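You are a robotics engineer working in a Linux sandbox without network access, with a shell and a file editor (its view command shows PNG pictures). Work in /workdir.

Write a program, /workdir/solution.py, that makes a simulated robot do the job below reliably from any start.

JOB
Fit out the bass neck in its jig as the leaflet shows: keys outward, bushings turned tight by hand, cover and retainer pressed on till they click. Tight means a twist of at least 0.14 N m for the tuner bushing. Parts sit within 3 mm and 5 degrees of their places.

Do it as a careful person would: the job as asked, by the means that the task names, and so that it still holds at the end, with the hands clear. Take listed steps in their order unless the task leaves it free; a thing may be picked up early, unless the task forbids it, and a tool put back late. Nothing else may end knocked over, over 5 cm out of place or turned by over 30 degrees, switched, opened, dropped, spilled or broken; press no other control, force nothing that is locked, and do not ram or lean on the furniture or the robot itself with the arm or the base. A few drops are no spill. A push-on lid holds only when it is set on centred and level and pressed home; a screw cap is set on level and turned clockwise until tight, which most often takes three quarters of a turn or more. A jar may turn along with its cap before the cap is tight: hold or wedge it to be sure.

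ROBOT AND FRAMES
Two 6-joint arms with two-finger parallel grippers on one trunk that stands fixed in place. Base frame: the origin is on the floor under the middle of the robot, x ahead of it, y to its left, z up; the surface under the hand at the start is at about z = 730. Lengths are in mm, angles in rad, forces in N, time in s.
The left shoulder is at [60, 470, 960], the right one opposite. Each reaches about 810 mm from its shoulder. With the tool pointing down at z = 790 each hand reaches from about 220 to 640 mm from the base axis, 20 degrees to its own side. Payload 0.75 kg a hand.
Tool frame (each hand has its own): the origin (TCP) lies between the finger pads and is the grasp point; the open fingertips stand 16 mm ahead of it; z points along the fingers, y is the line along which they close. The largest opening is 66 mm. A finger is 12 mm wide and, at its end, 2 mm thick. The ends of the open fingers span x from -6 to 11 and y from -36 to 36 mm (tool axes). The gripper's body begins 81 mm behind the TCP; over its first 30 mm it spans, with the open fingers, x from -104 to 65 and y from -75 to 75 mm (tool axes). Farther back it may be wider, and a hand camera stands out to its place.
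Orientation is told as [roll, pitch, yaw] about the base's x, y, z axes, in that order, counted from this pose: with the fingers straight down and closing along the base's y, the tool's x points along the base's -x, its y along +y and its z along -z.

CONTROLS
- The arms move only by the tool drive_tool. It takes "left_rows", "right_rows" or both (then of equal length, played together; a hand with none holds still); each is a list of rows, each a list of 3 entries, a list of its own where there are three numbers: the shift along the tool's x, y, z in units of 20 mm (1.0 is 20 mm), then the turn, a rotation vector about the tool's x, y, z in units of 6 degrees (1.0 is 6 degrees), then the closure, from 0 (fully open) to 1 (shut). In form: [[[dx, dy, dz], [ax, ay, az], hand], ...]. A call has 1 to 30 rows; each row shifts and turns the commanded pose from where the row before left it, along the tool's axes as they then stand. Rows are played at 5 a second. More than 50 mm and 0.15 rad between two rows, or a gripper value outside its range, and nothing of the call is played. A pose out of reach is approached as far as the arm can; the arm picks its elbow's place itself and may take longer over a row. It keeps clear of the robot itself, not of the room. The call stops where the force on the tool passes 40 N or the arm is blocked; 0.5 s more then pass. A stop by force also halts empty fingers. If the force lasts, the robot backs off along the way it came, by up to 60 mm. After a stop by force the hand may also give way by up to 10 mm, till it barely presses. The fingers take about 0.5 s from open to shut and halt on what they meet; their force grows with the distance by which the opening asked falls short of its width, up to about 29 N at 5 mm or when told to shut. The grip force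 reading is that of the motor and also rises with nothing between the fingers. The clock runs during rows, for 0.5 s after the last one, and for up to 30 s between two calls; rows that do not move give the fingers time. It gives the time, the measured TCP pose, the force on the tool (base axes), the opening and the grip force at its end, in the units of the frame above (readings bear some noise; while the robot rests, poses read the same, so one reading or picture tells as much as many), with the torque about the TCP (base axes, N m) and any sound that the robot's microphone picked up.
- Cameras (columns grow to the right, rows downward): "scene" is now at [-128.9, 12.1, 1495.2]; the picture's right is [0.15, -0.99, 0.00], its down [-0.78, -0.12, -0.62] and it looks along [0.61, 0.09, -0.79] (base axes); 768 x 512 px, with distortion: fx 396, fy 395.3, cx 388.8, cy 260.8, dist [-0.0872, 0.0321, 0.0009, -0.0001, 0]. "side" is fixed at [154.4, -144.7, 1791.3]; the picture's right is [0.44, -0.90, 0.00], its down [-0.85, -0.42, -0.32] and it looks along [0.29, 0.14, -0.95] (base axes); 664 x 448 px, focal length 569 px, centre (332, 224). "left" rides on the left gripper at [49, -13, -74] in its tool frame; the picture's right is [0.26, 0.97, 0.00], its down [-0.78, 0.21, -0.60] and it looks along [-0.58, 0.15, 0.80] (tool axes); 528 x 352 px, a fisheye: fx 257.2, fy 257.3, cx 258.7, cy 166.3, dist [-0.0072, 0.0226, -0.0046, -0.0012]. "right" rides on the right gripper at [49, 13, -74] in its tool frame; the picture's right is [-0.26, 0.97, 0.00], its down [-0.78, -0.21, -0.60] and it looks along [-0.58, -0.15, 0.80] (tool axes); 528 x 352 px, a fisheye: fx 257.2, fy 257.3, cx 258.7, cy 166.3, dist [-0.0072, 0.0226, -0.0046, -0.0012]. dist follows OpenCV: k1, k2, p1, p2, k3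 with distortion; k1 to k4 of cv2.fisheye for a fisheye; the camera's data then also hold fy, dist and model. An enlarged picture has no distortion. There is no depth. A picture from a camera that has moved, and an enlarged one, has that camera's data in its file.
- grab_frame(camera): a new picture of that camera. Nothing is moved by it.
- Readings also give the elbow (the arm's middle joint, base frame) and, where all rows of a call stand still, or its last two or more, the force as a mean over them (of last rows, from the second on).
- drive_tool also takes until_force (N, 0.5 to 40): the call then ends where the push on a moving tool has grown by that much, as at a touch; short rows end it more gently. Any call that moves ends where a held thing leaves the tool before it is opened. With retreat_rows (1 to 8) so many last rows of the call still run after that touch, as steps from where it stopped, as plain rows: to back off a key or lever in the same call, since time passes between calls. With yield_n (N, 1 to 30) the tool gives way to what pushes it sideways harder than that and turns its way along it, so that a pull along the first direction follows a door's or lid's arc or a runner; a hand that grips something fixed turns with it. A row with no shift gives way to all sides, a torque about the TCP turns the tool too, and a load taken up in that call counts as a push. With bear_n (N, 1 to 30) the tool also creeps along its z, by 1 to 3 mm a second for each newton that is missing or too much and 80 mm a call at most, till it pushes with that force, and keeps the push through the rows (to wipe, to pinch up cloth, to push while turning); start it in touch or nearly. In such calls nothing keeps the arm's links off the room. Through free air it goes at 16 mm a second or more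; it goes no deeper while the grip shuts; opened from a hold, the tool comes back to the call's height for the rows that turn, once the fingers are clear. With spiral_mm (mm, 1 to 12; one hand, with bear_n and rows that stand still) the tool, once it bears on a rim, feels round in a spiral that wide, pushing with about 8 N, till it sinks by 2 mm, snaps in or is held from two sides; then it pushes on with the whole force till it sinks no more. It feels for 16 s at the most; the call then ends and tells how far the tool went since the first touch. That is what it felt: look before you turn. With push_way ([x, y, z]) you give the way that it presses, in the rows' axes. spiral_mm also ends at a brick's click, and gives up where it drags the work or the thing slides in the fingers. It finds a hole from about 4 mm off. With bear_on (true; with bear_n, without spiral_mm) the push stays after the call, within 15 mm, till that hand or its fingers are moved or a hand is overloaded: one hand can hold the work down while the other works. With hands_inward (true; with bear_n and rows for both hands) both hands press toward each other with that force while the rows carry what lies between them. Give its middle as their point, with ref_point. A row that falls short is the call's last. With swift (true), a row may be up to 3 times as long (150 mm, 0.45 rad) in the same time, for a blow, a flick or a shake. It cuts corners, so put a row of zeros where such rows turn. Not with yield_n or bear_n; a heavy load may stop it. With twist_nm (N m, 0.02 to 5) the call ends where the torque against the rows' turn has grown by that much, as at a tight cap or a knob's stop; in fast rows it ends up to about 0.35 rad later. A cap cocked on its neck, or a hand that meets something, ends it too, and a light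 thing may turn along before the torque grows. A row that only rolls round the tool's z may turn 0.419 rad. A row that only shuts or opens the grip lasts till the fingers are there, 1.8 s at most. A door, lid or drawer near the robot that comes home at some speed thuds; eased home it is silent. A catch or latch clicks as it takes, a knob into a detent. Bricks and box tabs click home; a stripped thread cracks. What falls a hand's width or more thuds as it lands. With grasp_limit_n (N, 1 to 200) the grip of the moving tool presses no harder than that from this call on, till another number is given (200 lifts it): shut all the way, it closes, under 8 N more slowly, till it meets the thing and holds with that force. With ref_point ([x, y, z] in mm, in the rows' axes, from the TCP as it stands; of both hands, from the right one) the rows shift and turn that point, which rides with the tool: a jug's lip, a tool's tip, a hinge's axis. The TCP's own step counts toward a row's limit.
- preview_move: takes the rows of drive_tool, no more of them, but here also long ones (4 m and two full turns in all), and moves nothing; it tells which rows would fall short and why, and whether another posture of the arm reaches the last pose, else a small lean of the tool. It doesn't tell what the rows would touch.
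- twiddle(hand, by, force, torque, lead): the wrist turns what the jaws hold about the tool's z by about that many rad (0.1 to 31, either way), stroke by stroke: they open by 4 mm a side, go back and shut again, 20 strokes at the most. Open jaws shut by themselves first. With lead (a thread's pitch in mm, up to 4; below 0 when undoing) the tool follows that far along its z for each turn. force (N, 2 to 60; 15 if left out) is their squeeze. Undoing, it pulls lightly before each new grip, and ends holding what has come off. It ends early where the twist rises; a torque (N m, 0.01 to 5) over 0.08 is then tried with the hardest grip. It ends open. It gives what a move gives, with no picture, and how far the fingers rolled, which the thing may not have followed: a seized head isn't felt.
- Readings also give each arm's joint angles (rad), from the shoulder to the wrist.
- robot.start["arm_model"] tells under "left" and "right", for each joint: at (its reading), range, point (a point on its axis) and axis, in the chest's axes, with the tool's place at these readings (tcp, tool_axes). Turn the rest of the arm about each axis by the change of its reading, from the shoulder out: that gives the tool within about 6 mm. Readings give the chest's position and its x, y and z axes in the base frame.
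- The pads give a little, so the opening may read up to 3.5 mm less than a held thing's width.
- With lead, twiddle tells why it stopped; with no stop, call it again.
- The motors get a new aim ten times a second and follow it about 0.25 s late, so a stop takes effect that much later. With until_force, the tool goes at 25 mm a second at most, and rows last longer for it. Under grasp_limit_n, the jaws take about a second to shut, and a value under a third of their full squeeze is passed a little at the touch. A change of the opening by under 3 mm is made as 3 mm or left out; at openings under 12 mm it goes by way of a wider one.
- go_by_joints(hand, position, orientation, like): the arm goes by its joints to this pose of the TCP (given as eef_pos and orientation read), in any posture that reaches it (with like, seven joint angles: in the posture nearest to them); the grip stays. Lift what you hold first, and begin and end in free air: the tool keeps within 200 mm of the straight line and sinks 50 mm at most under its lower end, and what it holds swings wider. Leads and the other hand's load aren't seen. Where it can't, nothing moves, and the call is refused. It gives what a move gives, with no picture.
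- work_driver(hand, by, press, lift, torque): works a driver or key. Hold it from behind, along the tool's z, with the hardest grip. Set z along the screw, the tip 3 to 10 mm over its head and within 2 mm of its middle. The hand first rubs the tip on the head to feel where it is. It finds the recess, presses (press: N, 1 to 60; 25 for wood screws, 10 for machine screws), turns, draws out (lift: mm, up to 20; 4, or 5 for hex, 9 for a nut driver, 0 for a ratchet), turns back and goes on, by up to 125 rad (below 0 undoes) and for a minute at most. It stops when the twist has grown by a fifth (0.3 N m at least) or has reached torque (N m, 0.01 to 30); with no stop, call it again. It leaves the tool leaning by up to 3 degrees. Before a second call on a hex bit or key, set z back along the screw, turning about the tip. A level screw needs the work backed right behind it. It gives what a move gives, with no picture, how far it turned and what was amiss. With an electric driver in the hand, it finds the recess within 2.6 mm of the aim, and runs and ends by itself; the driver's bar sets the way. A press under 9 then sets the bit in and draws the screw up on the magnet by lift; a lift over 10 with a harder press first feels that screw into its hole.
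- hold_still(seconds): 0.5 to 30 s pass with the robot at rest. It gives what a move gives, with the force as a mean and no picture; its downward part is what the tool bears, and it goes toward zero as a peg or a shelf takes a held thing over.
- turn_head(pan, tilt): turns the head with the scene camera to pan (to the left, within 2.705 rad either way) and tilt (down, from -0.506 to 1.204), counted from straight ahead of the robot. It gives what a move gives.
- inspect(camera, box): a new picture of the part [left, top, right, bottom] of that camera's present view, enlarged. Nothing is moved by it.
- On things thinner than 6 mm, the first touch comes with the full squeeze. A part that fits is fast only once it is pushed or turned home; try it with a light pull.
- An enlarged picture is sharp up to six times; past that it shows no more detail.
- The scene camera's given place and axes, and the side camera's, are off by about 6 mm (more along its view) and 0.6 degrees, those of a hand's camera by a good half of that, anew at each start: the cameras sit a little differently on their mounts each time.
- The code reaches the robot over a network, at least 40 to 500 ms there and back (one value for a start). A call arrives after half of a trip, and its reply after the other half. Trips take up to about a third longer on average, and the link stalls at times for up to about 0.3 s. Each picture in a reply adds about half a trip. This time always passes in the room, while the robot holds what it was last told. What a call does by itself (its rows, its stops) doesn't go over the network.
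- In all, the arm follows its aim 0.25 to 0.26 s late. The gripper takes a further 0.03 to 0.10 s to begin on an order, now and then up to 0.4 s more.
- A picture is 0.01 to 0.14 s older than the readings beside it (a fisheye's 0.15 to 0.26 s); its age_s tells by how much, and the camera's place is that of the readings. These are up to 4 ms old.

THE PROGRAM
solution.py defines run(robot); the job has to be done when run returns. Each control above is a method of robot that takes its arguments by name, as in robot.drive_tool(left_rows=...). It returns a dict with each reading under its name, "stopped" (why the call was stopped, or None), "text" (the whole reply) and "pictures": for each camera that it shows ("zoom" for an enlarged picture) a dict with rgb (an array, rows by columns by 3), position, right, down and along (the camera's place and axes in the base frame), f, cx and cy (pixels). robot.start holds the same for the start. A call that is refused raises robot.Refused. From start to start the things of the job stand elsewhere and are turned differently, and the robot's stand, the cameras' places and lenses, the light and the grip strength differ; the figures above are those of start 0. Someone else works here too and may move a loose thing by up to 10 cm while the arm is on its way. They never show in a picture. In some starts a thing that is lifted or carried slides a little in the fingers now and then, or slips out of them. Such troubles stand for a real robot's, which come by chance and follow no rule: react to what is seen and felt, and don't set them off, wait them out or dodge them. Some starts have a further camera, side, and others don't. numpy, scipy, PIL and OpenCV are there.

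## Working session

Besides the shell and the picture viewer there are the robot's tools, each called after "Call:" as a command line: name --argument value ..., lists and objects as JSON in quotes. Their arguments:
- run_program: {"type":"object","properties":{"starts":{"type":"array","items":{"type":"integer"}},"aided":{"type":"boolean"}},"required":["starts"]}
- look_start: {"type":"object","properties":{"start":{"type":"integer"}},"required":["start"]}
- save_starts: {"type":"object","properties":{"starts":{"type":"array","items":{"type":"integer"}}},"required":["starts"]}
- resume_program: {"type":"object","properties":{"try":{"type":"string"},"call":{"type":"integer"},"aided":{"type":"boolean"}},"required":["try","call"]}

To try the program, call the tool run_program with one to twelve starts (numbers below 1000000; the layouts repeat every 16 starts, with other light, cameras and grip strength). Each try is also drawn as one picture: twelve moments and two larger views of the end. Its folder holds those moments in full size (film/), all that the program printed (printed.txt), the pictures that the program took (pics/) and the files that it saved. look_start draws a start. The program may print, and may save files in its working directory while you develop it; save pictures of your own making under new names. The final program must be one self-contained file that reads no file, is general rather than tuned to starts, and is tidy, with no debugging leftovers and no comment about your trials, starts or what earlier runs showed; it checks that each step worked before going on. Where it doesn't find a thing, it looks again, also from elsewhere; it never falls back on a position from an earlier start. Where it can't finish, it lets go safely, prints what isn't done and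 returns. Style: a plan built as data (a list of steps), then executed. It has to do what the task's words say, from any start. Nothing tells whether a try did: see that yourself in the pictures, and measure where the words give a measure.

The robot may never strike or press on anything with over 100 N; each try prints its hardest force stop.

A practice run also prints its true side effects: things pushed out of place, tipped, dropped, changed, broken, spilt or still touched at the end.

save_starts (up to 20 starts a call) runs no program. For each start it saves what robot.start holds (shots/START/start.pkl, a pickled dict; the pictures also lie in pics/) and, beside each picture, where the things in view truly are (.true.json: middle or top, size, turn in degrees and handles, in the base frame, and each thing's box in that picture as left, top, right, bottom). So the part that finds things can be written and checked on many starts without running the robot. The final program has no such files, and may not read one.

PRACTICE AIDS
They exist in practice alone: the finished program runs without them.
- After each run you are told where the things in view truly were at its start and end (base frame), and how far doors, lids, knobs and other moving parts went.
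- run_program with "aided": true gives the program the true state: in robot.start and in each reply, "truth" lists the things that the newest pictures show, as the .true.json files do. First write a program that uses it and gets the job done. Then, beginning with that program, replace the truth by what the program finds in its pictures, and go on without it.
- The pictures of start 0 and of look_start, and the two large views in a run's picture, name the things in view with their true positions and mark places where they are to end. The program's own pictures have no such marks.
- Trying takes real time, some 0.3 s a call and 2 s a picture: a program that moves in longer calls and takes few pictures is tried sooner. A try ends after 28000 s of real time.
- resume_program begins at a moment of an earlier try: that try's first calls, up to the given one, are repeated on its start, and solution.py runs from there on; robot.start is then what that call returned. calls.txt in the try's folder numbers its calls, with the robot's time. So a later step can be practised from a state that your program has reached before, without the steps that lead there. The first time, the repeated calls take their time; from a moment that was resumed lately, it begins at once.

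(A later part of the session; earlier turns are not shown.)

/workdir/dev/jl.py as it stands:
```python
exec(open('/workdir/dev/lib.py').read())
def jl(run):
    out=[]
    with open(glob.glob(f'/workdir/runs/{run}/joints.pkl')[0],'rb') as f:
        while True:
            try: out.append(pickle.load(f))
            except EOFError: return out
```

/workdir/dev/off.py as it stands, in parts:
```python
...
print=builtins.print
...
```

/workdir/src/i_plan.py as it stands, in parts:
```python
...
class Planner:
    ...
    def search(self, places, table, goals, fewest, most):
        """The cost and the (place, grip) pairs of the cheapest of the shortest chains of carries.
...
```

View /tmp/a.png

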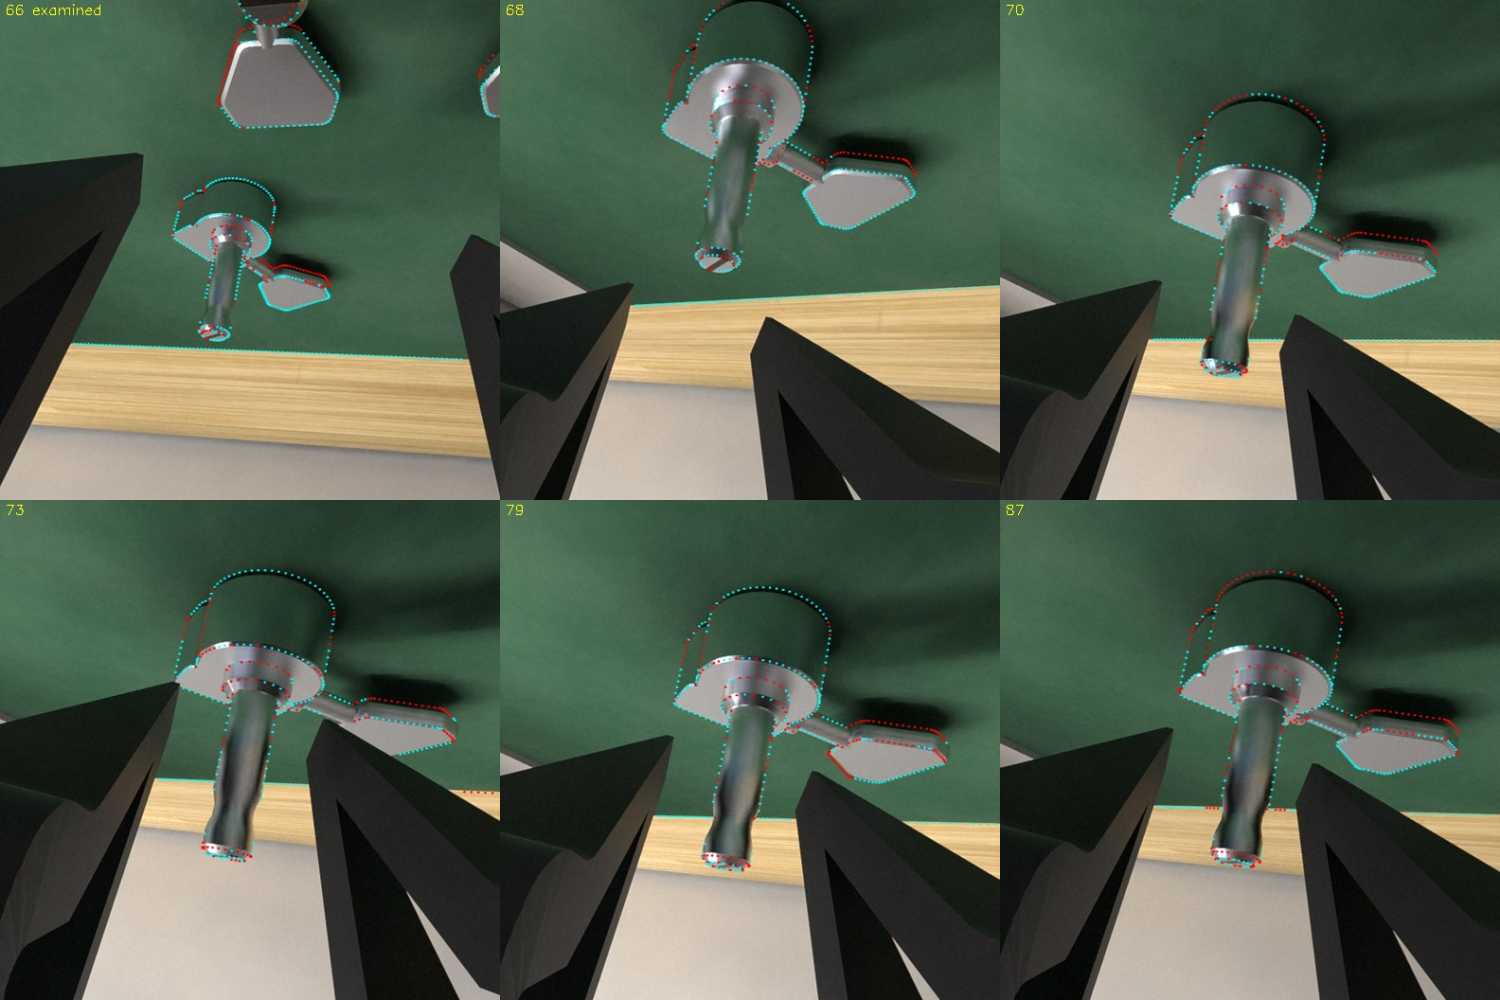

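```bash
cd /workdir && python - <<'E'
import pickle,glob
s=pickle.load(open(glob.glob('shots/*/start.pkl')[0],'rb'))
for j in s['arm_model']['left']['joints'] if 'joints' in s['arm_model']['left'] else []: print(j)
print({k:v for k,v in s['arm_model']['left'].items() if k!='joints'})
E
cat dev/off.py dev/p16.py; cat dev/lg
```

```text
{'at': [0.67056, -0.03089, 0.0, 1.6174, 0.00192, 1.56731, 0.66898], 'range': [[-3.05433, 3.05433], [-1.81514, 1.22173], [0.0, 0.0], [0.03491, 3.10669], [-3.05433, 3.05433], [-1.8326, 2.19911], [-3.05433, 3.05433]], 'point': [[60.0, 470.0, -48.0], [60.0, 470.0, 0.0], [60.0, 470.0, 0.0], [99.4, 438.8, 301.7], [256.0, 314.5, 298.5], [334.4, 252.3, 297.0], [333.2, 253.0, 192.2]], 'axis': [[0.0, 0.0, -1.0], [0.6215, 0.7834, 0.0], [0.0, 0.0, 0.0], [0.6215, 0.7834, 0.0], [-0.7833, 0.6214, 0.0157], [0.6214, 0.7835, -0.002], [0.0108, -0.0061, 0.9999]], 'slides': [False, False, False, False, False, False, False], 'tcp': [332.3, 253.6, 97.2], 'tool_axes': [[-1.0, 0.0008, 0.01], [0.0008, 1.0, 0.0061], [-0.01, 0.0061, -0.9999]]}
exec(open('/workdir/dev/lib.py').read()); exec(open('/workdir/dev/harness.py').read())
print=builtins.print
class R: start=dict(t=0); Refused=None
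def state(p): return restore(Proxy(R()),glob.glob('/workdir/runs/'+p)[0])
# offline planning of all parts from the surveyed layouts
exec(open('/workdir/dev/off.py').read())
print_=print; print=lambda *a,**k: None if str(a[0]).startswith(('[',' ')) else print_(*a,**k)
for L in map(int,sys.argv[1:]):
    f,_=restore(Proxy(R()),f'/workdir/dev/state_L{L}.pkl'); out=[]; t0=time.time()
    def go(kind,goals,part=None):
        parts=f.parts(kind)
        if not parts: out.append('MISSING'+kind); return
        part=part or parts[0]; s=kind[0]
        for _ in range(6):
            try: j=Planner(f,part).plan(goals)
            except Trouble: s+=f'!FAIL{part.T[:3,3].round()}{part.T[2,2]:.1f}'; break
            s+=j.arm.hand[0].upper()+str(round(max(angle_between((T@j.grip)[:3,2],-Z) for T in (part.T,j.goal))/DEG))+':%d'%(max(joints_for(j.arm.hand,inv(j.arm.base)@T@j.grip)[1] for T in (part.T,j.goal))/10); part.put(j.goal,np.eye(6)*.01)
            if j.final: break
        else: s+='!LOOP'
        if '!' in s: part.put(goals[0],np.eye(6)*.01)
        part.fitted=True; out.append(s); return j if '!' not in s else None
    for part in [t for t in f.things if t.kind in list(LOOSE)[1:] and covered(apply(t.T,t.shape.corners))]:
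        spots=[T for T in f.roomy(SIDINGS,part) if not covered(ring(circle(30,*T[:2,3]),0))]; out.append(f'CLEAR{part.T[:2,3].round()}{len(spots)}')
        go(part.kind,[T@r for T in spots[:4] for r in KINDS[part.kind].rests[:12]],part); part.fitted=False; out.append(f'{part.T[:2,3].round()}')
    if os.environ.get('C'): print(L,*out); continue
    for k in range(5): go('tuner',f.vacant('tuner',POCKETS))
    for g in f.vacant('tuner',POCKETS): t=Thing('tuner',f.belief,g,np.eye(6)); t.fitted=True; f.things.append(t)
    go('neck',[NECK_HOME])
    for k in range(5): go('washer',f.posts('washer',FACE_Z,[0]))
    for k in range(5):
        j=go('bushing',f.posts('bushing',FACE_Z+WASHER_Z-TUBE_Z,TURNS[:4]))
        if j:
            try: sp=Spanner(f,j.arm,j.goal); out[-1]+=f'/{sp.tilt/DEG:.0f}x{(sp.start-sp.end)/DEG:.0f}:%d'%(joints_for(j.arm.hand,inv(j.arm.base)@sp.tool(sp.end))[1]/10)
            except Trouble: out[-1]+='/FAIL'
    go('nut',[f.neck.T@at(0,NUT_Y,SLOT_Z,a) for a in (0,np.pi)]); go('cover',[f.neck.T@at(0,COVER_Y,HEAD_Z-TAB_Z)]); go('retainer',[f.neck.T@at(*RETAINER_XY,HEAD_Z-PIN_Z)])
    print(L,*out,f'{time.time()-t0:.0f}s',flush=True)
#!/usr/bin/env python
# lg RUN a b [regex to drop]: log lines between two calls
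import sys,re,glob
a,b=int(sys.argv[2]),int(sys.argv[3]); drop=sys.argv[4] if len(sys.argv)>4 else '^$'; n=0
for l in open(sorted(glob.glob("/workdir/runs/"+sys.argv[1]+"*"))[0]+'/log.txt'):
    m=re.match(r'\s*\[(\d+)\]',l) or re.search(r'call (\d+)',l)
    if m: n=int(m[1])
    if a<=n<=b and not re.search(drop,l) and 'checkpoint' not in l: print(re.sub(r'\s+',' ',l).replace('[ ','[').replace(' ]',']').replace('array','').strip()[:170])
```

```bash
cd /workdir && grep -h "== done" runs/045*/log.txt runs/047*/log.txt runs/048*/log.txt; for r in 045_start1 048_start8 048_start12; do ls -l --time-style=full-iso runs/$r/state_*.pkl | awk '{print substr($7,1,8),$9}' | sort | sed 's/runs.*state_//' | tr '\n' ' '; echo; grep checkpoint runs/$r/log.txt | awk '{printf "%s:%s:%s ",$3,$5,$7}'; echo; ls runs/$r/pics | grep -c png; done; nproc; cat runs/045_start1/calls.txt | awk '{print $2}' | sort | uniq -c | sort -rn | head -5; head -5 runs/045_start1/calls.txt
```

```text
== done 18:855 19:892 20:995 t 2424.1
== done 9:433 10:552 11:594 t 1333.5
== done 10:303 11:323 12:354 t 1147.8
== done 8:484 9:533 10:573 t 2984.2
== done 3:113 4:157 5:194 t 599.5
== done 9:314 10:337 11:361 t 1039.8
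== done 4:186 5:229 6:270 t 758.7
== done 12:363 13:432 14:540 t 1832.4
== done 4:150 5:192 6:237 t 650.9 cpu 284
== done 12:526 13:582 14:696 t 2187.4 cpu 411
== done 0:62 1:62 t 201.7 cpu 81
== done 13:457 14:545 15:661 t 2148.1 cpu 392
05:18:19 0.pkl 05:18:19 1.pkl 05:19:34 2.pkl 05:22:41 3.pkl 05:23:50 4.pkl 05:25:24 5.pkl 05:27:05 6.pkl 05:27:55 7.pkl 05:28:31 8.pkl 05:29:15 9.pkl 05:29:57 10.pkl 05:30:35 11.pkl 05:31:08 r474.pkl 05:33:01 12.pkl 05:36:26 13.pkl 05:37:13 r635.pkl 05:39:05 14.pkl 05:41:44 15.pkl 05:44:54 16.pkl 05:48:21 17.pkl 05:49:05 18.pkl 05:50:04 19.pkl 05:51:41 r943.pkl 05:53:20 20.pkl 
0:62:126.0 1:62:126.0 2:104:221.0 3:179:370.3 4:219:465.2 5:266:581.4 6:308:704.5 7:346:783.9 8:368:824.5 9:395:884.9 10:421:941.8 11:444:985.2 r474:474:1045.8 12:526:1134.8 13:593:1343.0 r635:635:1418.9 14:669:1554.0 15:721:1737.7 16:773:1916.3 17:832:2110.2 18:855:2150.4 19:892:2224.1 r943:943:2321.2 20:995:2418.1 
304
07:43:52 0.pkl 07:43:52 1.pkl 07:44:41 2.pkl 07:45:17 3.pkl 07:45:59 4.pkl 07:47:12 5.pkl 07:49:22 6.pkl 07:50:18 7.pkl 07:50:57 8.pkl 07:51:44 9.pkl 07:52:28 10.pkl 07:53:15 11.pkl 07:54:28 12.pkl 07:57:43 13.pkl 08:00:22 r512.pkl 08:01:51 14.pkl 08:04:52 r616.pkl 08:05:09 r625.pkl 08:07:28 15.pkl 08:11:39 r759.pkl 08:14:54 r822.pkl 08:17:41 r877.pkl 
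0:62:128.6 1:62:128.6 2:86:186.6 3:109:239.1 4:132:292.5 5:172:392.9 6:201:496.2 7:238:579.5 8:263:634.1 9:284:683.2 10:308:741.1 11:331:796.3 12:383:910.7 13:457:1119.4 r512:512:1273.2 14:545:1358.5 r616:616:1553.1 r625:625:1575.8 15:661:1684.7 r759:759:1930.1 r822:822:2049.2 r877:877:2141.4 
185
07:43:40 0.pkl 07:44:03 1.pkl 07:45:12 2.pkl 07:46:18 3.pkl 07:47:34 4.pkl 07:49:39 5.pkl 07:50:55 6.pkl 07:52:07 7.pkl 07:52:52 8.pkl 07:53:48 9.pkl 07:54:46 10.pkl 07:55:47 11.pkl 07:56:59 12.pkl 07:59:48 13.pkl 08:02:18 r635.pkl 08:04:43 14.pkl 08:08:32 r772.pkl 08:11:22 r835.pkl 08:14:46 r895.pkl 
0:62:130.1 1:80:165.4 2:122:264.3 3:160:358.5 4:208:476.8 5:252:619.7 6:295:727.2 7:332:822.0 8:358:886.7 9:397:971.8 10:439:1063.8 11:483:1161.2 12:526:1257.7 13:582:1433.8 r635:635:1586.7 14:696:1726.1 r772:772:1925.5 r835:835:2077.8 r895:895:2181.0 
212
2
      1 997.6
      1 997.5
      1 994.3
      1 994.1
      1 990.8
1 2.4 s go_by_joints
2 4.4 s go_by_joints
3 5.5 s turn_head
4 5.7 s grab_frame
5 9.8 s inspect
```

```bash
cd /workdir && (timeout 560 python dev/p16.py 0 1 2 3 4 5 6 7 > /tmp/p_a.txt 2>&1 & timeout 560 python dev/p16.py 8 9 10 11 12 13 14 15 > /tmp/p_b.txt 2>&1; wait); cat /tmp/p_a.txt /tmp/p_b.txt
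```

```text
0 tL25:53R25:51 tL55:57R25:51 tL25:53R25:53 tL30:53R20:53 tL35:55R25:52 nL25:55 wR40:56 wL11:52R25:52 wL16:50R25:52 wL11:52R25:52 wL10:52R25:53 bR10:50/0x180:53 bR20:50/20x120:53 bR15:52/20x120:52 bR26:53/25x120:55 bR20:55/30x60:52 nR35:56 cR35:53 rR20:52 21s
1 tL30:55R5:47 tL20:52R10:47 tL40:55R10:46 tL20:52R10:49 tL20:52R5:49 nL20:54 wR15:51 wR25:53 wR35:54 wL6:49R10:51 wL6:49R10:51 bR0:44/0x180:44 bR0:40/0x180:40 bR1:43/0x180:43 bR0:46/0x180:46 bR15:45/0x180:49 nR10:49 cR10:51 rR5:46 18s
2 CLEAR[ 222. -340.]11 bR6:45 [ 186. -385.] tL30:55R5:46 tL25:53R5:48 tL20:53R10:46 tL20:52R5:49 tL25:53R10:49 nL20:54 wR20:54 wR15:50 wR30:55 wL6:50R10:50 wR45:56 bR5:41/0x180:39 bR1:43/0x180:43 bR0:42/0x180:42 bR5:44/0x180:45 bR1:48/0x180:48 nR5:50 cR10:50 rR5:46 11s
3 CLEAR[ 241. -319.]9 bR16:52 [ 208. -405.] tL35:54 tL40:56 tL30:56 tL15:51R15:50 tL10:50R20:52 nL5:47 wL31:55 wL35:54 wL40:56 wL40:57 wL0:51R10:50 bR5:48/0x180:49 bR5:50/0x180:51 bR10:50/0x180:52 bR10:52/0x180:55 bR15:53/25x120:54 nR35:56 cR20:54 rR15:51 14s
4 tL30:53R30:54 tL55:57R40:55 tL45:58R35:54 tL30:54R30:54 tL30:53R35:55 nL40:57 wL26:52R25:52 wL26:52R25:52 wL21:54R25:53 wL16:53R30:54 wL16:53R35:55 bR20:52/25x120:54 bR25:53/25x60:54 bR20:55/30x60:52 bR31:54/35x60:54 bR36:55/40x60:56 nR45:58 cR40:57 rR30:54 12s
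5 tL30:53R15:48 tL20:51R15:52 tL20:51R20:50 tL25:52R10:52 tL25:52R15:51 nL20:54 wR25:54 wR35:56 wL15:51R10:50 wL10:50R15:52 wL11:50R20:50 bR5:45/0x180:46 bR6:48/0x180:49 bR5:49/0x180:50 bR10:50/0x180:52 bR16:51/15x120:53 nR15:54 cR5:55 rR5:51 14s
6 CLEAR[ 237. -288.]10 nR25:53 [ 120. -365.] tL30:55R25:52 tL40:57 tL20:52R20:51 tL15:52R20:51 tL20:52R25:53 nL10:52 wL41:57 wL45:56 wL10:52R15:50 wL6:50R20:52 wL5:50R20:52 bR10:49/0x180:52 bR10:52/15x120:53 bR10:53/15x120:53 bR16:54/20x120:54 bR25:53/25x60:54 nR35:56 cR30:55 rR20:52 14s
7 tL45:58R15:50 tL25:53R20:53 tL35:55R25:51 tL25:52R25:54 tL25:54R25:54 nL30:56 wR35:54 wL16:50R20:53 wR45:56 wL10:52R25:51 wL15:50R25:51 bR5:49/0x180:51 bR15:49/0x180:53 bR10:51/0x180:54 bR25:50/20x120:53 bR20:54/25x120:56 nR30:54 cR10:57 rR15:51 12s
8 tL30:54 tL30:54 tL40:55 tL10:49R25:53 tL45:57 nL5:48 wL30:54 wL30:54 wL40:55 wL40:55 wL10:49R20:50 bR10:52/0x180:54 bR21:52/20x120:54 bR20:51/25x120:54 bR21:54/25x60:53 bR30:54/35x60:54 nR14:49L20:53 cR40:57 rR25:53 15s
9 tL50:57R10:50 tL45:57R15:50 tL25:53R15:48 tL35:55R15:48 tL30:53R5:51 nL30:55 wR30:54 wR40:56 wR20:53 wL11:50R15:52 wL11:50R15:52 bR0:45/0x180:45 bR5:46/0x180:47 bR10:46/0x180:49 bR10:48/0x180:51 bR20:47/0x180:53 nR17:52 cR10:50 rR5:49 14s
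10 CLEAR[  72. -259.]12 nR1:42 [  98. -365.] tL30:54R10:50 tL15:50R10:51 tL45:56 tL20:50R15:48 tL15:51R15:52 nL5:51 wR31:54 wR41:56 wL46:57 wL10:50R10:48 wL10:50R10:48 bR0:45/0x180:45 bR5:47/0x180:48 bR5:50/0x180:48 bR5:50/0x180:51 bR5:53/0x180:54 nR15:54 cR2:55 rR5:50 10s
11 tL35:54 tL15:51R15:50 tL20:51R15:50 tL35:55 tL15:51R10:51 nL5:47 wL35:54 wL36:54 wL40:57 wL45:56 wL0:52R10:49 bR0:48/0x180:48 bR10:48/0x180:50 bR5:50/0x180:51 bR10:51/0x180:54 bR21:51/20x120:54 nR30:56 cR22:55 rR10:52 8s
12 CLEAR[ 233. -342.]9 bR25:55 [  98. -365.] tL35:55R25:54 tL45:56R25:53 tL50:57R30:54 tL35:54R30:55 tL40:55R30:54 nL40:58 wR50:57 wR40:55 wL16:53R25:53 wL21:51R25:53 wL15:53R30:52 bR10:52/0x180:54 bR15:53/20x120:53 bR15:54/25x120:54 bR20:54/25x60:52 bR25:54/30x60:54 nR35:56 cR0:43R30:54 rR20:53 8s
13 tL45:55 tL40:55 tL25:52R20:51 tL15:51R20:52 tL20:50R25:53 nL5:51 wL40:55 wL40:55 wL11:50R15:51 wL10:50R20:50 wL0:50R25:51 bR10:50/0x180:52 bR15:51/15x120:53 bR15:52/20x120:53 bR20:51/25x120:54 bR25:53/30x60:53 nR40:56 cR35:55 rR20:52 9s
14 tL40:55 tL40:57 tL15:51R25:53 tL30:56 tL25:54R25:54 nL5:50 wL35:54 wL35:54 wL40:57 wL40:57 wL0:51R25:51 bR10:54/20x120:53 bR25:52/25x120:54 bR20:53/25x60:52 bR25:53/30x60:53 bR35:53/35x60:55 nR2:50L25:53 cR0:50L30:55 rR25:54 11s
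15 tL25:53 tL25:53 tL35:54 tL35:54 tL40:56 nL0:45 wL25:53 wL26:53 wL30:55 wL35:54 wL40:56 bR5:50/0x180:51 bR10:51/0x180:54 bR15:52/15x120:53 bR15:52/20x120:54 bR25:53/25x60:54 nR35:56 cR40:55 rR20:52 6s
```

```bash
cd /workdir && grep -H "Could not" runs/04[4-9]*/log.txt | sed 's/runs.//; s/.log.txt//' | cut -c1-150; cat dev/turns.py; python dev/turns.py 045_start1 049_start8 048_start12 2>&1 | tail; ls runs/048_start8 | grep -v "^ov_\|^view_\|^state_"
```

```text
044_start0:Could not set tuner 1 in its pocket, key outward: no way is seen to carry the tuner.
044_start0:Could not set tuner 1 in its pocket, key outward: no way is seen to carry the tuner.
044_start12:Could not find the jig, the neck and the parts: the left hand's camera does not make out the jig.
044_start12:Could not set tuner 1 in its pocket, key outward: no way is seen to carry the tuner.
044_start12:Could not set tuner 1 in its pocket, key outward: no way is seen to carry the tuner.
044_start3:Could not find the jig, the neck and the parts: the left hand's camera does not make out the jig.
044_start7:Could not find the jig, the neck and the parts: the left hand's camera does not make out the jig.
045_start1:Could not put washer 5 on its post: the fingers did not close on the washer.
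045_start1:Could not turn bushing 2 tight: stopped in row 1 (right hand): the force on the tool passed its limit at 40 N (the readings are from after 
045_start1:Could not press the retainer on: the retainer does not click.
045_start10:Could not set tuner 1 in its pocket, key outward: the tuner does not go in.
045_start10:Could not put washer 3 on its post: the fingers did not close on the washer.
045_start10:Could not put washer 3 on its post: the fingers did not close on the washer.
045_start10:Could not put washer 5 on its post: no way is seen to carry the washer.
045_start10:Could not put washer 5 on its post: no way is seen to carry the washer.
045_start10:Could not put washer 5 on its post: no way is seen to carry the washer.
045_start15:Could not put washer 3 on its post: stopped in row 3 (left hand): the force on the tool passed its limit at 40 N (the readings are from af
045_start15:Could not turn bushing 1 tight: a bushing does not pass its washer.
045_start15:Could not turn bushing 1 tight: a bushing does not pass its washer.
045_start15:Could not turn bushing 1 tight: a bushing does not pass its washer.
045_start4:Could not set tuner 5 in its pocket, key outward: the tuner does not sit right.
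045_start4:Could not put washer 1 on its post: the washer is not in the fingers as it should be.
045_start4:Could not put washer 1 on its post: the fingers did not close on the washer.
045_start4:Could not put washer 4 on its post: no washer is found.
045_start4:Could not put washer 4 on its post: no washer is found.
045_start4:Could not put washer 4 on its post: no washer is found.
047_start11:Could not set tuner 3 in its pocket, key outward: stopped in row 5 (left hand): the held thing left the tool; the commanded pose is now th
047_start11:Could not set tuner 3 in its pocket, key outward: a tuner is not where it was seen.
047_start11:Could not set tuner 5 in its pocket, key outward: left hand out of reach, approached as far as the arm can.
047_start11:Could not set tuner 5 in its pocket, key outward: left hand out of reach, approached as far as the arm can.
047_start11:Could not set tuner 5 in its pocket, key outward: left hand out of reach, approached as far as the arm can.
047_start3:Could not put washer 5 on its post: the fingers do not get round the washer.
047_start3:Could not put washer 5 on its post: the fingers do not get round the washer.
047_start3:Could not put washer 5 on its post: the fingers do not get round the washer.
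047_start7:Could not lay the neck over the posts: a place is out of reach.
047_start7:Could not lay the neck over the posts: a neck is not where it was seen.
047_start7:Could not lay the neck over the posts: the neck is not seen lying flat.
047_start8:Could not turn bushing 3 tight: a bushing is not down on its washer.
047_start8:Could not turn bushing 3 tight: a bushing is not down on its washer.
047_start8:Could not turn bushing 3 tight: a bushing is not down on its washer.
048_start11:Could not lay the neck over the posts: stopped in row 10 (left hand): the held thing left the tool; the commanded pose is now the measured
048_start11:Could not lay the neck over the posts: the neck is not seen lying flat.
048_start11:Could not lay the neck over the posts: the neck is not seen lying flat.
048_start12:Could not turn bushing 2 tight: the fingers do not get round a bushing.
048_start12:Could not turn bushing 3 tight: the fingers do not get round a bushing.
048_start12:Could not turn bushing 3 tight: stopped in row 4 (right hand): the held thing left the tool; the commanded pose is now the measured one.
048_start12:Could not turn bushing 3 tight: the fingers do not get round a bushing.
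048_start7:Could not set tuner 1 in its pocket, key outward: the fingers do not get round the tuner.
048_start7:Could not set tuner 1 in its pocket, key outward: no way is seen to carry the tuner.
048_start7:Could not set tuner 1 in its pocket, key outward: no way is seen to carry the tuner.
048_start8:Could not turn bushing 2 tight: the fingers do not get round a bushing.
048_start8:Could not turn bushing 3 tight: the fingers do not get round a bushing.
048_start8:Could not turn bushing 3 tight: the fingers do not get round a bushing.
048_start8:Could not turn bushing 4 tight: the fingers do not get round a bushing.
048_start8:Could not turn bushing 4 tight: the fingers do not get round a bushing.
048_start8:Could not turn bushing 4 tight: a bushing is not down on its washer.
exec(open('/workdir/dev/jl.py').read())
import re
for run in sys.argv[1:]:
    marks=[(int(m[2]),m[1]) for m in re.finditer(r'#### step \d+ turn (bushing \d).*call (\d+)',open(f'/workdir/runs/{run}/log.txt').read())]
    hs=[(int(m[1]),5+float(m[2])) for m in re.finditer(r'\[(\d+)\] look.*tuner.*bushing:\S+ d\[\S+ \S+ (\S+) ',open(f'/workdir/runs/{run}/log.txt').read())]
    R=[r for r in jl(run) if r['by']=='swing']
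    for (c,n),(e,_) in zip(marks,marks[1:]+[(9999,0)]):
        ev=[(k,f'h{h:.1f}') for k,h in hs if c<k<=e]; t=0
        for r in R:
            if c<r['call']<=e:
                a=yaw_of(chain(r['hand'],r['q0'])[0]@pose(DOWN)); b=yaw_of(chain(r['hand'],r['q'])[0]@pose(DOWN)); d=(a-b+.5)%(2*np.pi)-.5
                t+=d/2/np.pi*(r['w']>15); ev.append((r['call'],f'STOP@{t:.2f}' if r['stop'] else t))
        ev.sort(key=lambda x:x[0]); out=[]
        for i,(k,v) in enumerate(ev):
            if isinstance(v,str): out.append(v)
            elif i+1==len(ev) or str(ev[i+1][1])[0]=='h': out.append(f't{v:.2f}')
        print(run,n,*out)
Traceback (most recent call last):
  File "/workdir/dev/turns.py", line 6, in <module>
    R=[r for r in jl(run) if r['by']=='swing']
                  ~~^^^^^
  File "<string>", line 4, in jl
IndexError: list index out of range
calls.txt
film
film.png
joints.pkl
log.txt
pics
printed.txt
solution.py
```

```bash
cd /workdir && python - <<'E'
import re
for run in ('045_start1','047_start8','048_start8','048_start12'):
    out=[];print('=====',run)
    for l in open(f'runs/{run}/log.txt'):
        if 'spanner' in l or 'turn bushing' in l:
            if out: print('   ',' '.join(out)); out=[]
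            print(l.strip()[:90]); on=True; continue
        m=re.search(r'\[(\d+)\] push.* w ([\d.]+) Mz (\S+) ?(STOP)?',l)
        if m and 'on' in dir() and on:
            w=float(m[2])
            out.append('|' if w>30 else f'{float(m[3])*100:.0f}'+('' if abs(w-17.9)<.45 else f'({w:.1f})')+('S' if m[4] else ''))
        if 'nut' in l and '####' in l: on=False
    on=False
    print('   ',' '.join(out))
E
```

```text
===== 045_start1
#### step 13 turn bushing 1 tight call 526 t 1134.8
    2 -3 3 -4 1 | 3 | 1 | 9 | 7 | 2 | 12 | -1 | -1 | -17S 18 18 23 26 32
#### step 14 turn bushing 2 tight call 593 t 1343.0
    -2 | |
Could not turn bushing 2 tight: stopped in row 1 (right hand): the force on the tool passe
    | 8 | 7 | 7 | 3 | 8 | 6 | 6 | 6 | -22S 25 31
#### step 15 turn bushing 3 tight call 669 t 1554.0
    -2 2 2 0 3 | -2 | 7 | 1 | 2 | 5 | 2 | 8 | -19S 23 29 36
#### step 16 turn bushing 4 tight call 721 t 1737.7
    1 -0 4 | -1 | 4 | 2 | -5 | 0 | 2 | 9 | -17S 15 20 13 35 27
#### step 17 turn bushing 5 tight call 773 t 1916.3
    -2 | -0 | 3 | 1 | 8 | 2 | 8 | 2 | 6 | -16S 20 29 31
===== 047_start8
#### step 13 turn bushing 1 tight call 363 t 884.0
    -0 | 2(23.7) 6 | 3 | 2 | 1 | 4 | 4 | 3 | 6 | -14S 19 23 32 36
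#### step 14 turn bushing 2 tight call 432 t 1094.9
    -1 | -1(24.0) | 2(25.0) 7 | 3 | 2 | 9 | 0 | 5 | 3(20.2) | -8S 4 5 9 4 9 3 4 12 10 5 5 | -13S 8 13 9 18 11 18 11 22 18 20 17 25 28 16 40 29
#### step 15 turn bushing 3 tight call 540 t 1367.5
    | -2(24.0) 4 | 3(20.5) | -8S 2 -1 1 -0 3 0 6 3 9 5 9 4 3 2 4 6 6 5 6 6 6 1 4 8 9 8 10 3 3 16 5 4 9 4 3 3 0 2 12 3 3 4 7 1 4 | 7 | 5(20.2) | 5 | -10(18.6)S 10(18.6) 7(18.6) 8(18.6) 7(18.6) | 5(20.2) 6(20.2) 3(20.2) 3(20.2) 2(20.2) 5(20.2) 4(20.2) 0(20.2) 2(20.2) 2(20.2) 6(20.2) 3(20.2) 3(20.2) 6(20.2) -2(20.2) 1(20.2) 3(20.2) 7(20.2) 10(20.2) 7(20.2) 5(20.2) 1(20.2) 3(20.2) 3(20.2) 1(20.2) 5(20.2) -1(20.2) -2(20.2) 3(20.2) 6(20.2) 1(20.2) 5(20.2) 4(20.2) 3(20.2) 4(20.2) -3(20.2) 4(20.2) 7(20.2) 3(20.2) 4(20.2) 5(20.2) 1(20.2) 5(20.2) 5(20.2) 2(20.2) | -13S 15 17 9 7 13 15 25 | 33 24 22(18.6) 32(18.6) 34(18.6)
Could not turn bushing 3 tight: a bushing is not down on its washer.
    -11S 36 29(18.6)
Could not turn bushing 3 tight: a bushing is not down on its washer.
    -22S 19 39 42(18.6)
Could not turn bushing 3 tight: a bushing is not down on its washer.
    
===== 048_start8
#### step 13 turn bushing 1 tight call 383 t 910.7
    1
spanner right tilt 15 from 100 to -20 stretch [527, 501, 531]
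    | -2(23.7) 3 | -1 | 3 | -3 | -1 | 2 | -1 | 4 | -0 | 4 | 1 | -3 | -10S 19 16 26 33 23 39(18.6) 33(18.6)
#### step 14 turn bushing 2 tight call 457 t 1119.4
    -2
spanner right tilt 20 from 100 to -20 stretch [549, 509, 546]
    | -0(24.0) 6 | 1 | -3 | 1 | 3 | 2 | 2 | -0 |
Could not turn bushing 2 tight: the fingers do not get round a bushing.
spanner right tilt 20 from 100 to -20 stretch [549, 509, 546]
    5 | 4 | 2 | 3 | -16S 15 19 28 | 20 23 29 32
#### step 15 turn bushing 3 tight call 545 t 1358.5
    -3
spanner right tilt 25 from 110 to -10 stretch [556, 503, 546]
    | 2(24.0) | -1(24.0) -1 | -1 | 1 | 1 | 7 | 3 | 1 | 2 |
Could not turn bushing 3 tight: the fingers do not get round a bushing.
spanner right tilt 25 from 110 to -10 stretch [556, 503, 546]
    -0 |
Could not turn bushing 3 tight: the fingers do not get round a bushing.
spanner right tilt 25 from 110 to -10 stretch [556, 503, 546]
    1 | 3 | -0 | 5 | -2 | 9 | 6 | 3 | -18S 18 20 25 29 26 33 36(18.9)
#### step 16 turn bushing 4 tight call 661 t 1684.7
    3
spanner right tilt 25 from 70 to 10 stretch [538, 526, 542]
    | -3(24.0) | -4(24.0) 2 | -3 | 3 | -2 | -5 | -1 | 0 | 4 | -0 | 1 | 2 | 6 | 4 | -0 | 2 | 2 | -0 | 3 | 1 | -1 | 3 |
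Could not turn bushing 4 tight: the fingers do not get round a bushing.
spanner right tilt 25 from 70 to 10 stretch [538, 526, 542]
    6 | -8 | 6 | -14S 12 21 19 18 26 29 29 | 23(18.6) 17(18.6) 23(18.6) 13(18.6) 43(19.2) 36(19.5) 24(20.2) 17(20.5) 23(20.8) 22(20.8) 13(20.8) 0(20.8) -24(20.5) -24(19.8) -24(19.2) | 0S 47 24(18.9) 29(19.5) 26(19.8) 25(20.5) 23(20.8) 18(20.8) 1(20.8) 1(20.5) -10(19.5) -5(18.9) 0 2 |
Could not turn bushing 4 tight: the fingers do not get round a bushing.
spanner right tilt 25 from 70 to 10 stretch [536, 525, 540]
    -0S 34 21(18.9) 17(19.2) 21(19.8) 19(20.2) 14(20.2) 2(8.3) -5(8.3) 4(8.3) 3(8.3) -2(8.3) -4(8.3) | -13S 27 24(18.6) 21(18.6) 28(18.9) 26(18.9) 20(19.5) 24(19.8) 27(20.2) 20(20.5) 21(20.5) 16(20.8) 6(20.8) | 9(20.8) 3(20.5) 0(20.2) -2(19.8) -5(19.2) -8(18.6) -2 32 50
Could not turn bushing 4 tight: a bushing is not down on its washer.
    
===== 048_start12
#### step 13 turn bushing 1 tight call 526 t 1257.7
spanner right tilt 15 from 80 to -40 stretch [531, 506, 537]
    5 | 4 | 3 | 6 | 8 | 1 | 8 | 1 | 3 | 7 | 4 | 10 | -16S 16 19 23 25 29 32(18.5)
#### step 14 turn bushing 2 tight call 582 t 1433.8
    -1
spanner right tilt 20 from 90 to -30 stretch [550, 511, 547]
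    | -2(24.2) 3 | 1 | 3 | 6 | 1 | 2 | 1 |
Could not turn bushing 2 tight: the fingers do not get round a bushing.
spanner right tilt 20 from 90 to -30 stretch [550, 511, 547]
    3 | -2 | -2 | 2 | 3 | -11S 27 28 2(8.2) | 26(19.2) 29(19.2) 24(19.6) 24(20.0) 20(20.3) 23(20.5) 14(20.7) 3(20.8) -5(20.5) -12(20.4) -5(8.5) 2(8.5) -4(8.5) -7(8.5) -7(8.5) -6(8.5) -4(8.5) -0(8.5) 6(8.5) -7(8.5) -10(8.5) -11(8.5) 0(8.3) 5(8.5) 4(8.3) 8(8.5) -3(8.5) -7(8.5) -6(8.2) 1(8.3) | -5S 33 30(18.6)
#### step 15 turn bushing 3 tight call 696 t 1726.1
    -4
spanner right tilt 25 from 80 to -40 stretch [554, 507, 557]
    | -5(24.2) | 2(24.2) | 4(24.1) | -5(24.1) 2 | 1 | -0 | 0 | -3 | -2 |
Could not turn bushing 3 tight: the fingers do not get round a bushing.
spanner right tilt 25 from 80 to -40 stretch [554, 508, 557]
    -4 | -1 | 3 | 3 | -1 | 1 | -7S 17 23 16 22 30(18.6) 26(19.0) 8(8.3) | 18(20.2) 13(20.4) 16(20.5) 1(20.7) -9(20.5) -8(8.3) -2(8.1) -0(8.2) -5(8.3) -5(8.2) -7(8.2) -5(8.2) -5(8.2) -1(8.2) -3(8.1) -2(8.2) 5(8.1) -4(8.1) -10(8.1) 1(8.2) 0(8.1) 9(7.9) 9(8.1) 9(7.9)
Could not turn bushing 3 tight: stopped in row 4 (right hand): the held thing left the too
spanner right tilt 25 from 80 to -40 stretch [554, 507, 557]
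    -12S 26 36(18.7) 35(19.2) 30(19.8) 20(20.2) 17(20.5) 12(20.7) 16(20.8) -2(20.7) -5(20.4) -9(8.6) 1(8.6) -8(8.6) -10(8.5) -8(8.5) 3(8.5) -7(8.5) -4(8.5) | 12(19.4)S 28(19.6) 17(20.0) 16(20.5) 12(20.7) 5(20.9) 1(20.9) -5(20.8) -7(20.5) -10(20.4) -13(20.0) -32(19.2) -22(18.5) -1 20 19(18.5) 26(18.7) 27(19.1) 24(19.4) 19(19.6) -14(12.7) 1(0.0) 2(0.0) 1(0.0) 1(0.0) -1(0.0) 5(0.0) 0(0.0) 5(0.0) 0(0.0) 0(0.0) |
Could not turn bushing 3 tight: the fingers do not get round a bushing.
    
```

```bash
cd /workdir && cat dev/s16.py dev/lib.py dev/sub.py | cut -c1-220; dev/lg 048_start11 237 330 | cut -c1-170 | head -50; ls runs/048_start11/pics | sed -n '/25[0-9]_/,$p' | tr '\n' ' ' | cut -c1-900
```

```text
# offline survey of layouts -> dev/S{L}.pkl
exec(open('/workdir/dev/off.py').read())
class Fake:
    def __init__(s,L):
        d=glob.glob(f'/workdir/runs/03[78]_start{96+L}')[0]; fs=sorted(glob.glob(d+'/pics/*.png')); s.fs=[f for f in fs if 'scene' in f][-1:]+[f for f in fs if 'zoom' in f]
        s.start=pickle.load(open('/workdir/shots/10/start.pkl','rb')); s.Refused=None
    def turn_head(s,**k): return {'text':''}
    def grab_frame(s,camera): s.k=0; return {'text':'','pictures':{'scene':loadpic(s.fs[0])}}
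    def inspect(s,**k): s.k+=1; return {'text':'','pictures':{'zoom':loadpic(s.fs[s.k])}}
Cell.park_both=lambda s:None; Cell.orient=lambda s,a:None
for L in map(int,sys.argv[1:]):
    f=Fitter(Proxy(Fake(L))); print('L',L,end=' '); f.survey()
    f.leads=[]; os.chdir('/workdir/dev'); checkpoint(f,f'L{L}')
import glob, pickle, json, time, os, sys
for _f in sorted(glob.glob('/workdir/src/[a-z]_*.py')): exec(compile(open(_f).read(),_f,'exec'))
exec(open('/workdir/dev/plot.py').read())
np.set_printoptions(precision=2,suppress=True,linewidth=200)
def loadpic(f):
    p=json.load(open(f[:-4]+'.json')); p['rgb']=cv2.imread(f)[...,::-1].copy(); return p
def overlay(view,items,others=(),k=1,box=None,txt=None,gamma=1,col=None):
    im=view.rgb[...,::-1].copy()
    if gamma!=1: im=(255*(im/255)**gamma).astype(np.uint8)
    x0=y0=0
    if box is not None:
        x0,y0,x1,y1=[int(b) for b in box]; x0=max(x0,0);y0=max(y0,0); im=im[y0:y1,x0:x1]
    if k!=1: im=cv2.resize(im,None,fx=k,fy=k,interpolation=cv2.INTER_CUBIC)
    for shape,T in items:
        t=Trace(view,shape,T,others,most=3000)
        if not len(t.uv): continue
        s=t.support()
        for u,q in zip(t.uv,s):
            p=((u-(x0,y0)+.5)*k-.5)*16
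            cv2.circle(im,(int(p[0]),int(p[1])),10,col or ((255,255,0) if q>.4 else (0,0,255)),-1,cv2.LINE_AA,4)
    if txt: cv2.putText(im,txt,(5,15),0,.5,(0,255,255))
    return im
def bundle(build,par,free,shots,blurs=(4,3,2,1.5,1,1),sig=3.0,verbose=True,shared=None):
    """build(par)->Shape with a fixed row topology (use RAW rows). shots: list of dict(view,T,cov,others)."""
    par=dict(par); par0=dict(par)
    for s in shots: s.setdefault('prior',s['T'].copy())
    class Fixed:
        counts=None
    orig=Shape.line
    def make(p,record):
        if record: Fixed.counts=[]
        it=iter(Fixed.counts)
        def line(self,a,b,face,other,smooth=False,weight=1.0):
            a,b=np.asarray(a,float),np.asarray(b,float); size=length(b-a)
            if record: n=max(1,int(round(size/self.step))); Fixed.counts.append(n)
            else: n=next(it)
            for k in range(n): self.rows.append(np.r_[a+(b-a)*(k+.5)/n,(b-a)/size,face,other,smooth,weight*size/n])
            return self
        Shape.line=line; done=Shape.done
        raw=[]
        def d(self): raw.append(np.array(self.rows)[:,:3]); return done(self) if record else self
        Shape.done=d
        try: S=build(p)
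        finally: Shape.line=orig; Shape.done=done
        return S,raw[-1]
    from scipy.spatial import cKDTree
    n=len(free)
    for blur in blurs:
        S,raw=make(par,True); tree=cKDTree(raw)
        dP=np.stack([(make({**par,k:par[k]+.01},False)[1]-raw)/.01 for k in free],-1) if n else np.zeros(raw.shape+(0,))
        trs=[]
        for s in shots:
            for v in s.get('views',[s.get('view')]):
                t=Trace(v,S,s['T'],s.get('others',()),most=1500).search(2.5*blur+2)
                if not len(t.uv): continue
                idx=tree.query(t.points)[1]
                Jp=np.einsum('ni,nik->nk',t.jacobian[:,:3]@s['T'][:3,:3],dP[idx]); trs.append(([id(x) for x in shots].index(id(s)),t,Jp))
        m=0 if shared is None else len(shared); N=n+6*len(shots)+m; x=np.zeros(N)
        for _ in range(6):
            H=np.zeros((N,N)); b=np.zeros(N)
            H[:n,:n]+=np.eye(n)/sig**2; b[:n]+=(np.array([par0[k]-par[k] for k in free])-x[:n])/sig**2
            for j,s in enumerate(shots):
                sl=slice(n+6*j,n+6*j+6); F=np.linalg.inv(s['cov']); ix=np.r_[n+6*j+np.arange(6),N-m+np.arange(m)]; A=np.c_[np.eye(6),-s['G']] if m else np.eye(6)
                H[np.ix_(ix,ix)]+=A.T@F@A; b[ix]+=A.T@F@(gap(s['T'],s['prior'])-A@x[ix])
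            if m: H[N-m:,N-m:]+=np.diag(1/shared**2); b[N-m:]-=x[N-m:]/shared**2
            for j,t,Jp in trs:
                ix=np.r_[np.arange(n),n+6*j+np.arange(6)]; J=np.c_[Jp,t.jacobian]
                miss,sure=t.pull(J@x[ix],np.hypot(blur,.15*t.scale)); w=sure*t.span/12/(.15*blur**2+(.1*t.scale)**2)
                H[np.ix_(ix,ix)]+=J.T@(J*w[:,None]); b[ix]+=J.T@(w*miss)
            x+=np.linalg.solve(H,b)
        for i,k in enumerate(free): par[k]+=x[i]
        for j,s in enumerate(shots): s['T']=nudged(s['T'],x[n+6*j:n+6*j+6])
    sd=np.sqrt(np.diag(np.linalg.inv(H)))
    if verbose: print(' '.join(f'{k}={par[k]:.2f}±{sd[i]:.2f}' for i,k in enumerate(free)))
    return par,build(par)
def ortho(view,T,x0,x1,y0,y1,z,k,step=10,gamma=1):
    Xs,Ys=np.meshgrid(x1-(np.arange((x1-x0)*k)+.5)/k,y1-(np.arange((y1-y0)*k)+.5)/k,indexing='ij')
    uv=view.project(apply(T,np.stack([Xs,Ys,Xs*0+z],-1))).astype(np.float32)
    a=cv2.remap(view.rgb,uv[...,0],uv[...,1],cv2.INTER_CUBIC)[...,::-1].copy()
    if gamma!=1: a=(255*(a/255)**gamma).astype(np.uint8)
    for x in range(x0,x1+1,step): cv2.putText(a,str(x),(2,int((x1-x)*k)+4),0,.35,(0,255,255))
    for y in range(y0,y1+1,step): cv2.putText(a,str(y),(int((y1-y)*k)-14,12),0,.3,(0,255,255))
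    for x in range(x0,x1+1,step):
        for y in range(y0,y1+1,step): cv2.circle(a,(int((y1-y)*k),int((x1-x)*k)),1,(0,0,255),-1)
    return a
def ray(view,uv):
    from scipy.optimize import least_squares
    r=least_squares(lambda a: view.pixels(np.r_[a,1.])-uv,np.zeros(2)); return view.T[:3,:3]@unit(np.r_[r.x,1])
def crop(view,box,k,gamma=1,step=20):
    x0,y0,x1,y1=box; im=view.rgb[y0:y1,x0:x1,::-1]; im=(255*(im/255)**gamma).astype(np.uint8)
    im=cv2.resize(im,None,fx=k,fy=k,interpolation=cv2.INTER_CUBIC)
    xs=range(-(-x0//step)*step,x1,step); ys=range(-(-y0//step)*step,y1,step)
    for x in xs: cv2.putText(im,str(x),(int((x-x0+.5)*k)-10,12),0,.35,(0,255,255))
    for y in ys: cv2.putText(im,str(y),(2,int((y-y0+.5)*k)+4),0,.35,(0,255,255))
    for x in xs:
        for y in ys: cv2.circle(im,(int((x-x0+.5)*k),int((y-y0+.5)*k)),1,(0,0,255),-1)
    return im
def triangulate(obs):
    A=np.zeros((3,3)); b=np.zeros(3); R=[]
    for v,uv in obs:
        d=ray(v,np.array(uv,float)); M=np.eye(3)-np.outer(d,d); A+=M; b+=M@v.eye; R.append((M,v.eye))
    p=np.linalg.solve(A,b); return p,[round(length(M@(p-e)),2) for M,e in R]
def saved(run,call):
    d=pickle.load(open(sorted(glob.glob(f'/workdir/runs/{run}*'))[0]+f'/view_{call:04d}.pkl','rb')); v=View({**d['pic'],'rgb':cv2.imdecode(d['pic']['rgb'],1)}); v.T=d['T']
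    v.blind=np.unpackbits(d['blind'])[:v.blind.size].reshape(v.blind.shape).copy(); v.things=d['things']; v.call=call; return v
def saved_all(run,a=0,b=9999): return [saved(run,c) for c in sorted(int(f[-8:-4]) for f in glob.glob(sorted(glob.glob(f'/workdir/runs/{run}*'))[0]+'/view_*.pkl')) if a<=c<=b]
def sub(f,a,b):
    f='/workdir/'+f; s=open(f).read(); assert s.count(a)==1,(f,a,s.count(a)); open(f,'w').write(s.replace(a,b))
def cut(f,a,b,new):
    """replace from marker a up to (not including) marker b (None = end)"""
    f='/workdir/'+f; s=open(f).read(); assert s.count(a)==1,(f,a,s.count(a)); i=s.index(a); j=len(s) if b is None else s.index(b,i+1); open(f,'w').write(s[:i]+new+s[j:])
[237] look r kit:0.93/1300 neck:0.94/374 tuner:0.60/1027
#### step 7 lay the neck over the posts call 237 t 560.4
[237] t=560.4 plan neck left final=True from [-0. 0. -0.] to [146. 0. 27.] tilt 5 5 st [369, 476] w=50.8 d=8 cpu 0.0
[241] look l neck:0.87/1286
[243] settle 2x [-0.39 -0.4 -0.37]
[244] look l neck:0.86/1282
[246] move [0.78 -0.59 0.08] F [-0.1 -1.1 -1.3]
[247] look l neck:0.83/1213
[248] settle 1x [-0.3 0.51 0.49]
[250] grip 0 -> 49.7 33.3
[251] move [0.48 -0.14 0.] F [-2.2 2.6 -7.4]
[252] look l neck:0.87/1080
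[254] look r kit:0.94/971
[255] move [0.71 -0.62 1.16] F [-1.2 1.3 -8.7]
[256] look l kit:0.81/482 neck:0.84/1403
Could not lay the neck over the posts: stopped in row 10 (left hand): the held thing left the tool; the commanded pose is now the measured one.
!! at call 257
[258] grip 12 -> 12.0 0.0
[260] grip 66 -> 65.5 0.0
Could not lay the neck over the posts: the neck is not seen lying flat.
!! at call 292
Could not lay the neck over the posts: the neck is not seen lying flat.
!! at call 318
!! gave up at step 7 call 318
== done 4:150 5:192 6:237 t 650.9 cpu 284
!! over AttributeError("'Fitter' object has no attribute '_spanner'")
252_zoom.json 252_zoom.png 256_zoom.json 256_zoom.png 260_zoom.json 260_zoom.png 262_zoom.json 262_zoom.png 266_zoom.json 266_zoom.png 273_zoom.json 273_zoom.png 277_zoom.json 277_zoom.png 280_zoom.json 280_zoom.png 283_zoom.json 283_zoom.png 289_zoom.json 289_zoom.png 291_zoom.json 291_zoom.png 293_zoom.json 293_zoom.png 306_scene.json 306_scene.png 307_zoom.json 307_zoom.png 308_zoom.json 308_zoom.png 309_zoom.json 309_zoom.png 310_zoom.json 310_zoom.png 311_zoom.json 311_zoom.png 312_zoom.json 312_zoom.png 313_zoom.json 313_zoom.png 314_zoom.json 314_zoom.png 315_zoom.json 315_zoom.png 316_zoom.json 316_zoom.png 317_zoom.json 317_zoom.png 318_zoom.json 318_zoom.png 319_zoom.json 319_zoom.png 320_zoom.json 320_zoom.png 321_zoom.json 321_zoom.png 322_zoom.json 322_zoom.png 323_zoom.json 323_zoom.png 324_zoom.json 324_zoom.png 325_zoom.json 325_zoom.png 326_zoom.json 326_zoom.png 327_zoo
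```

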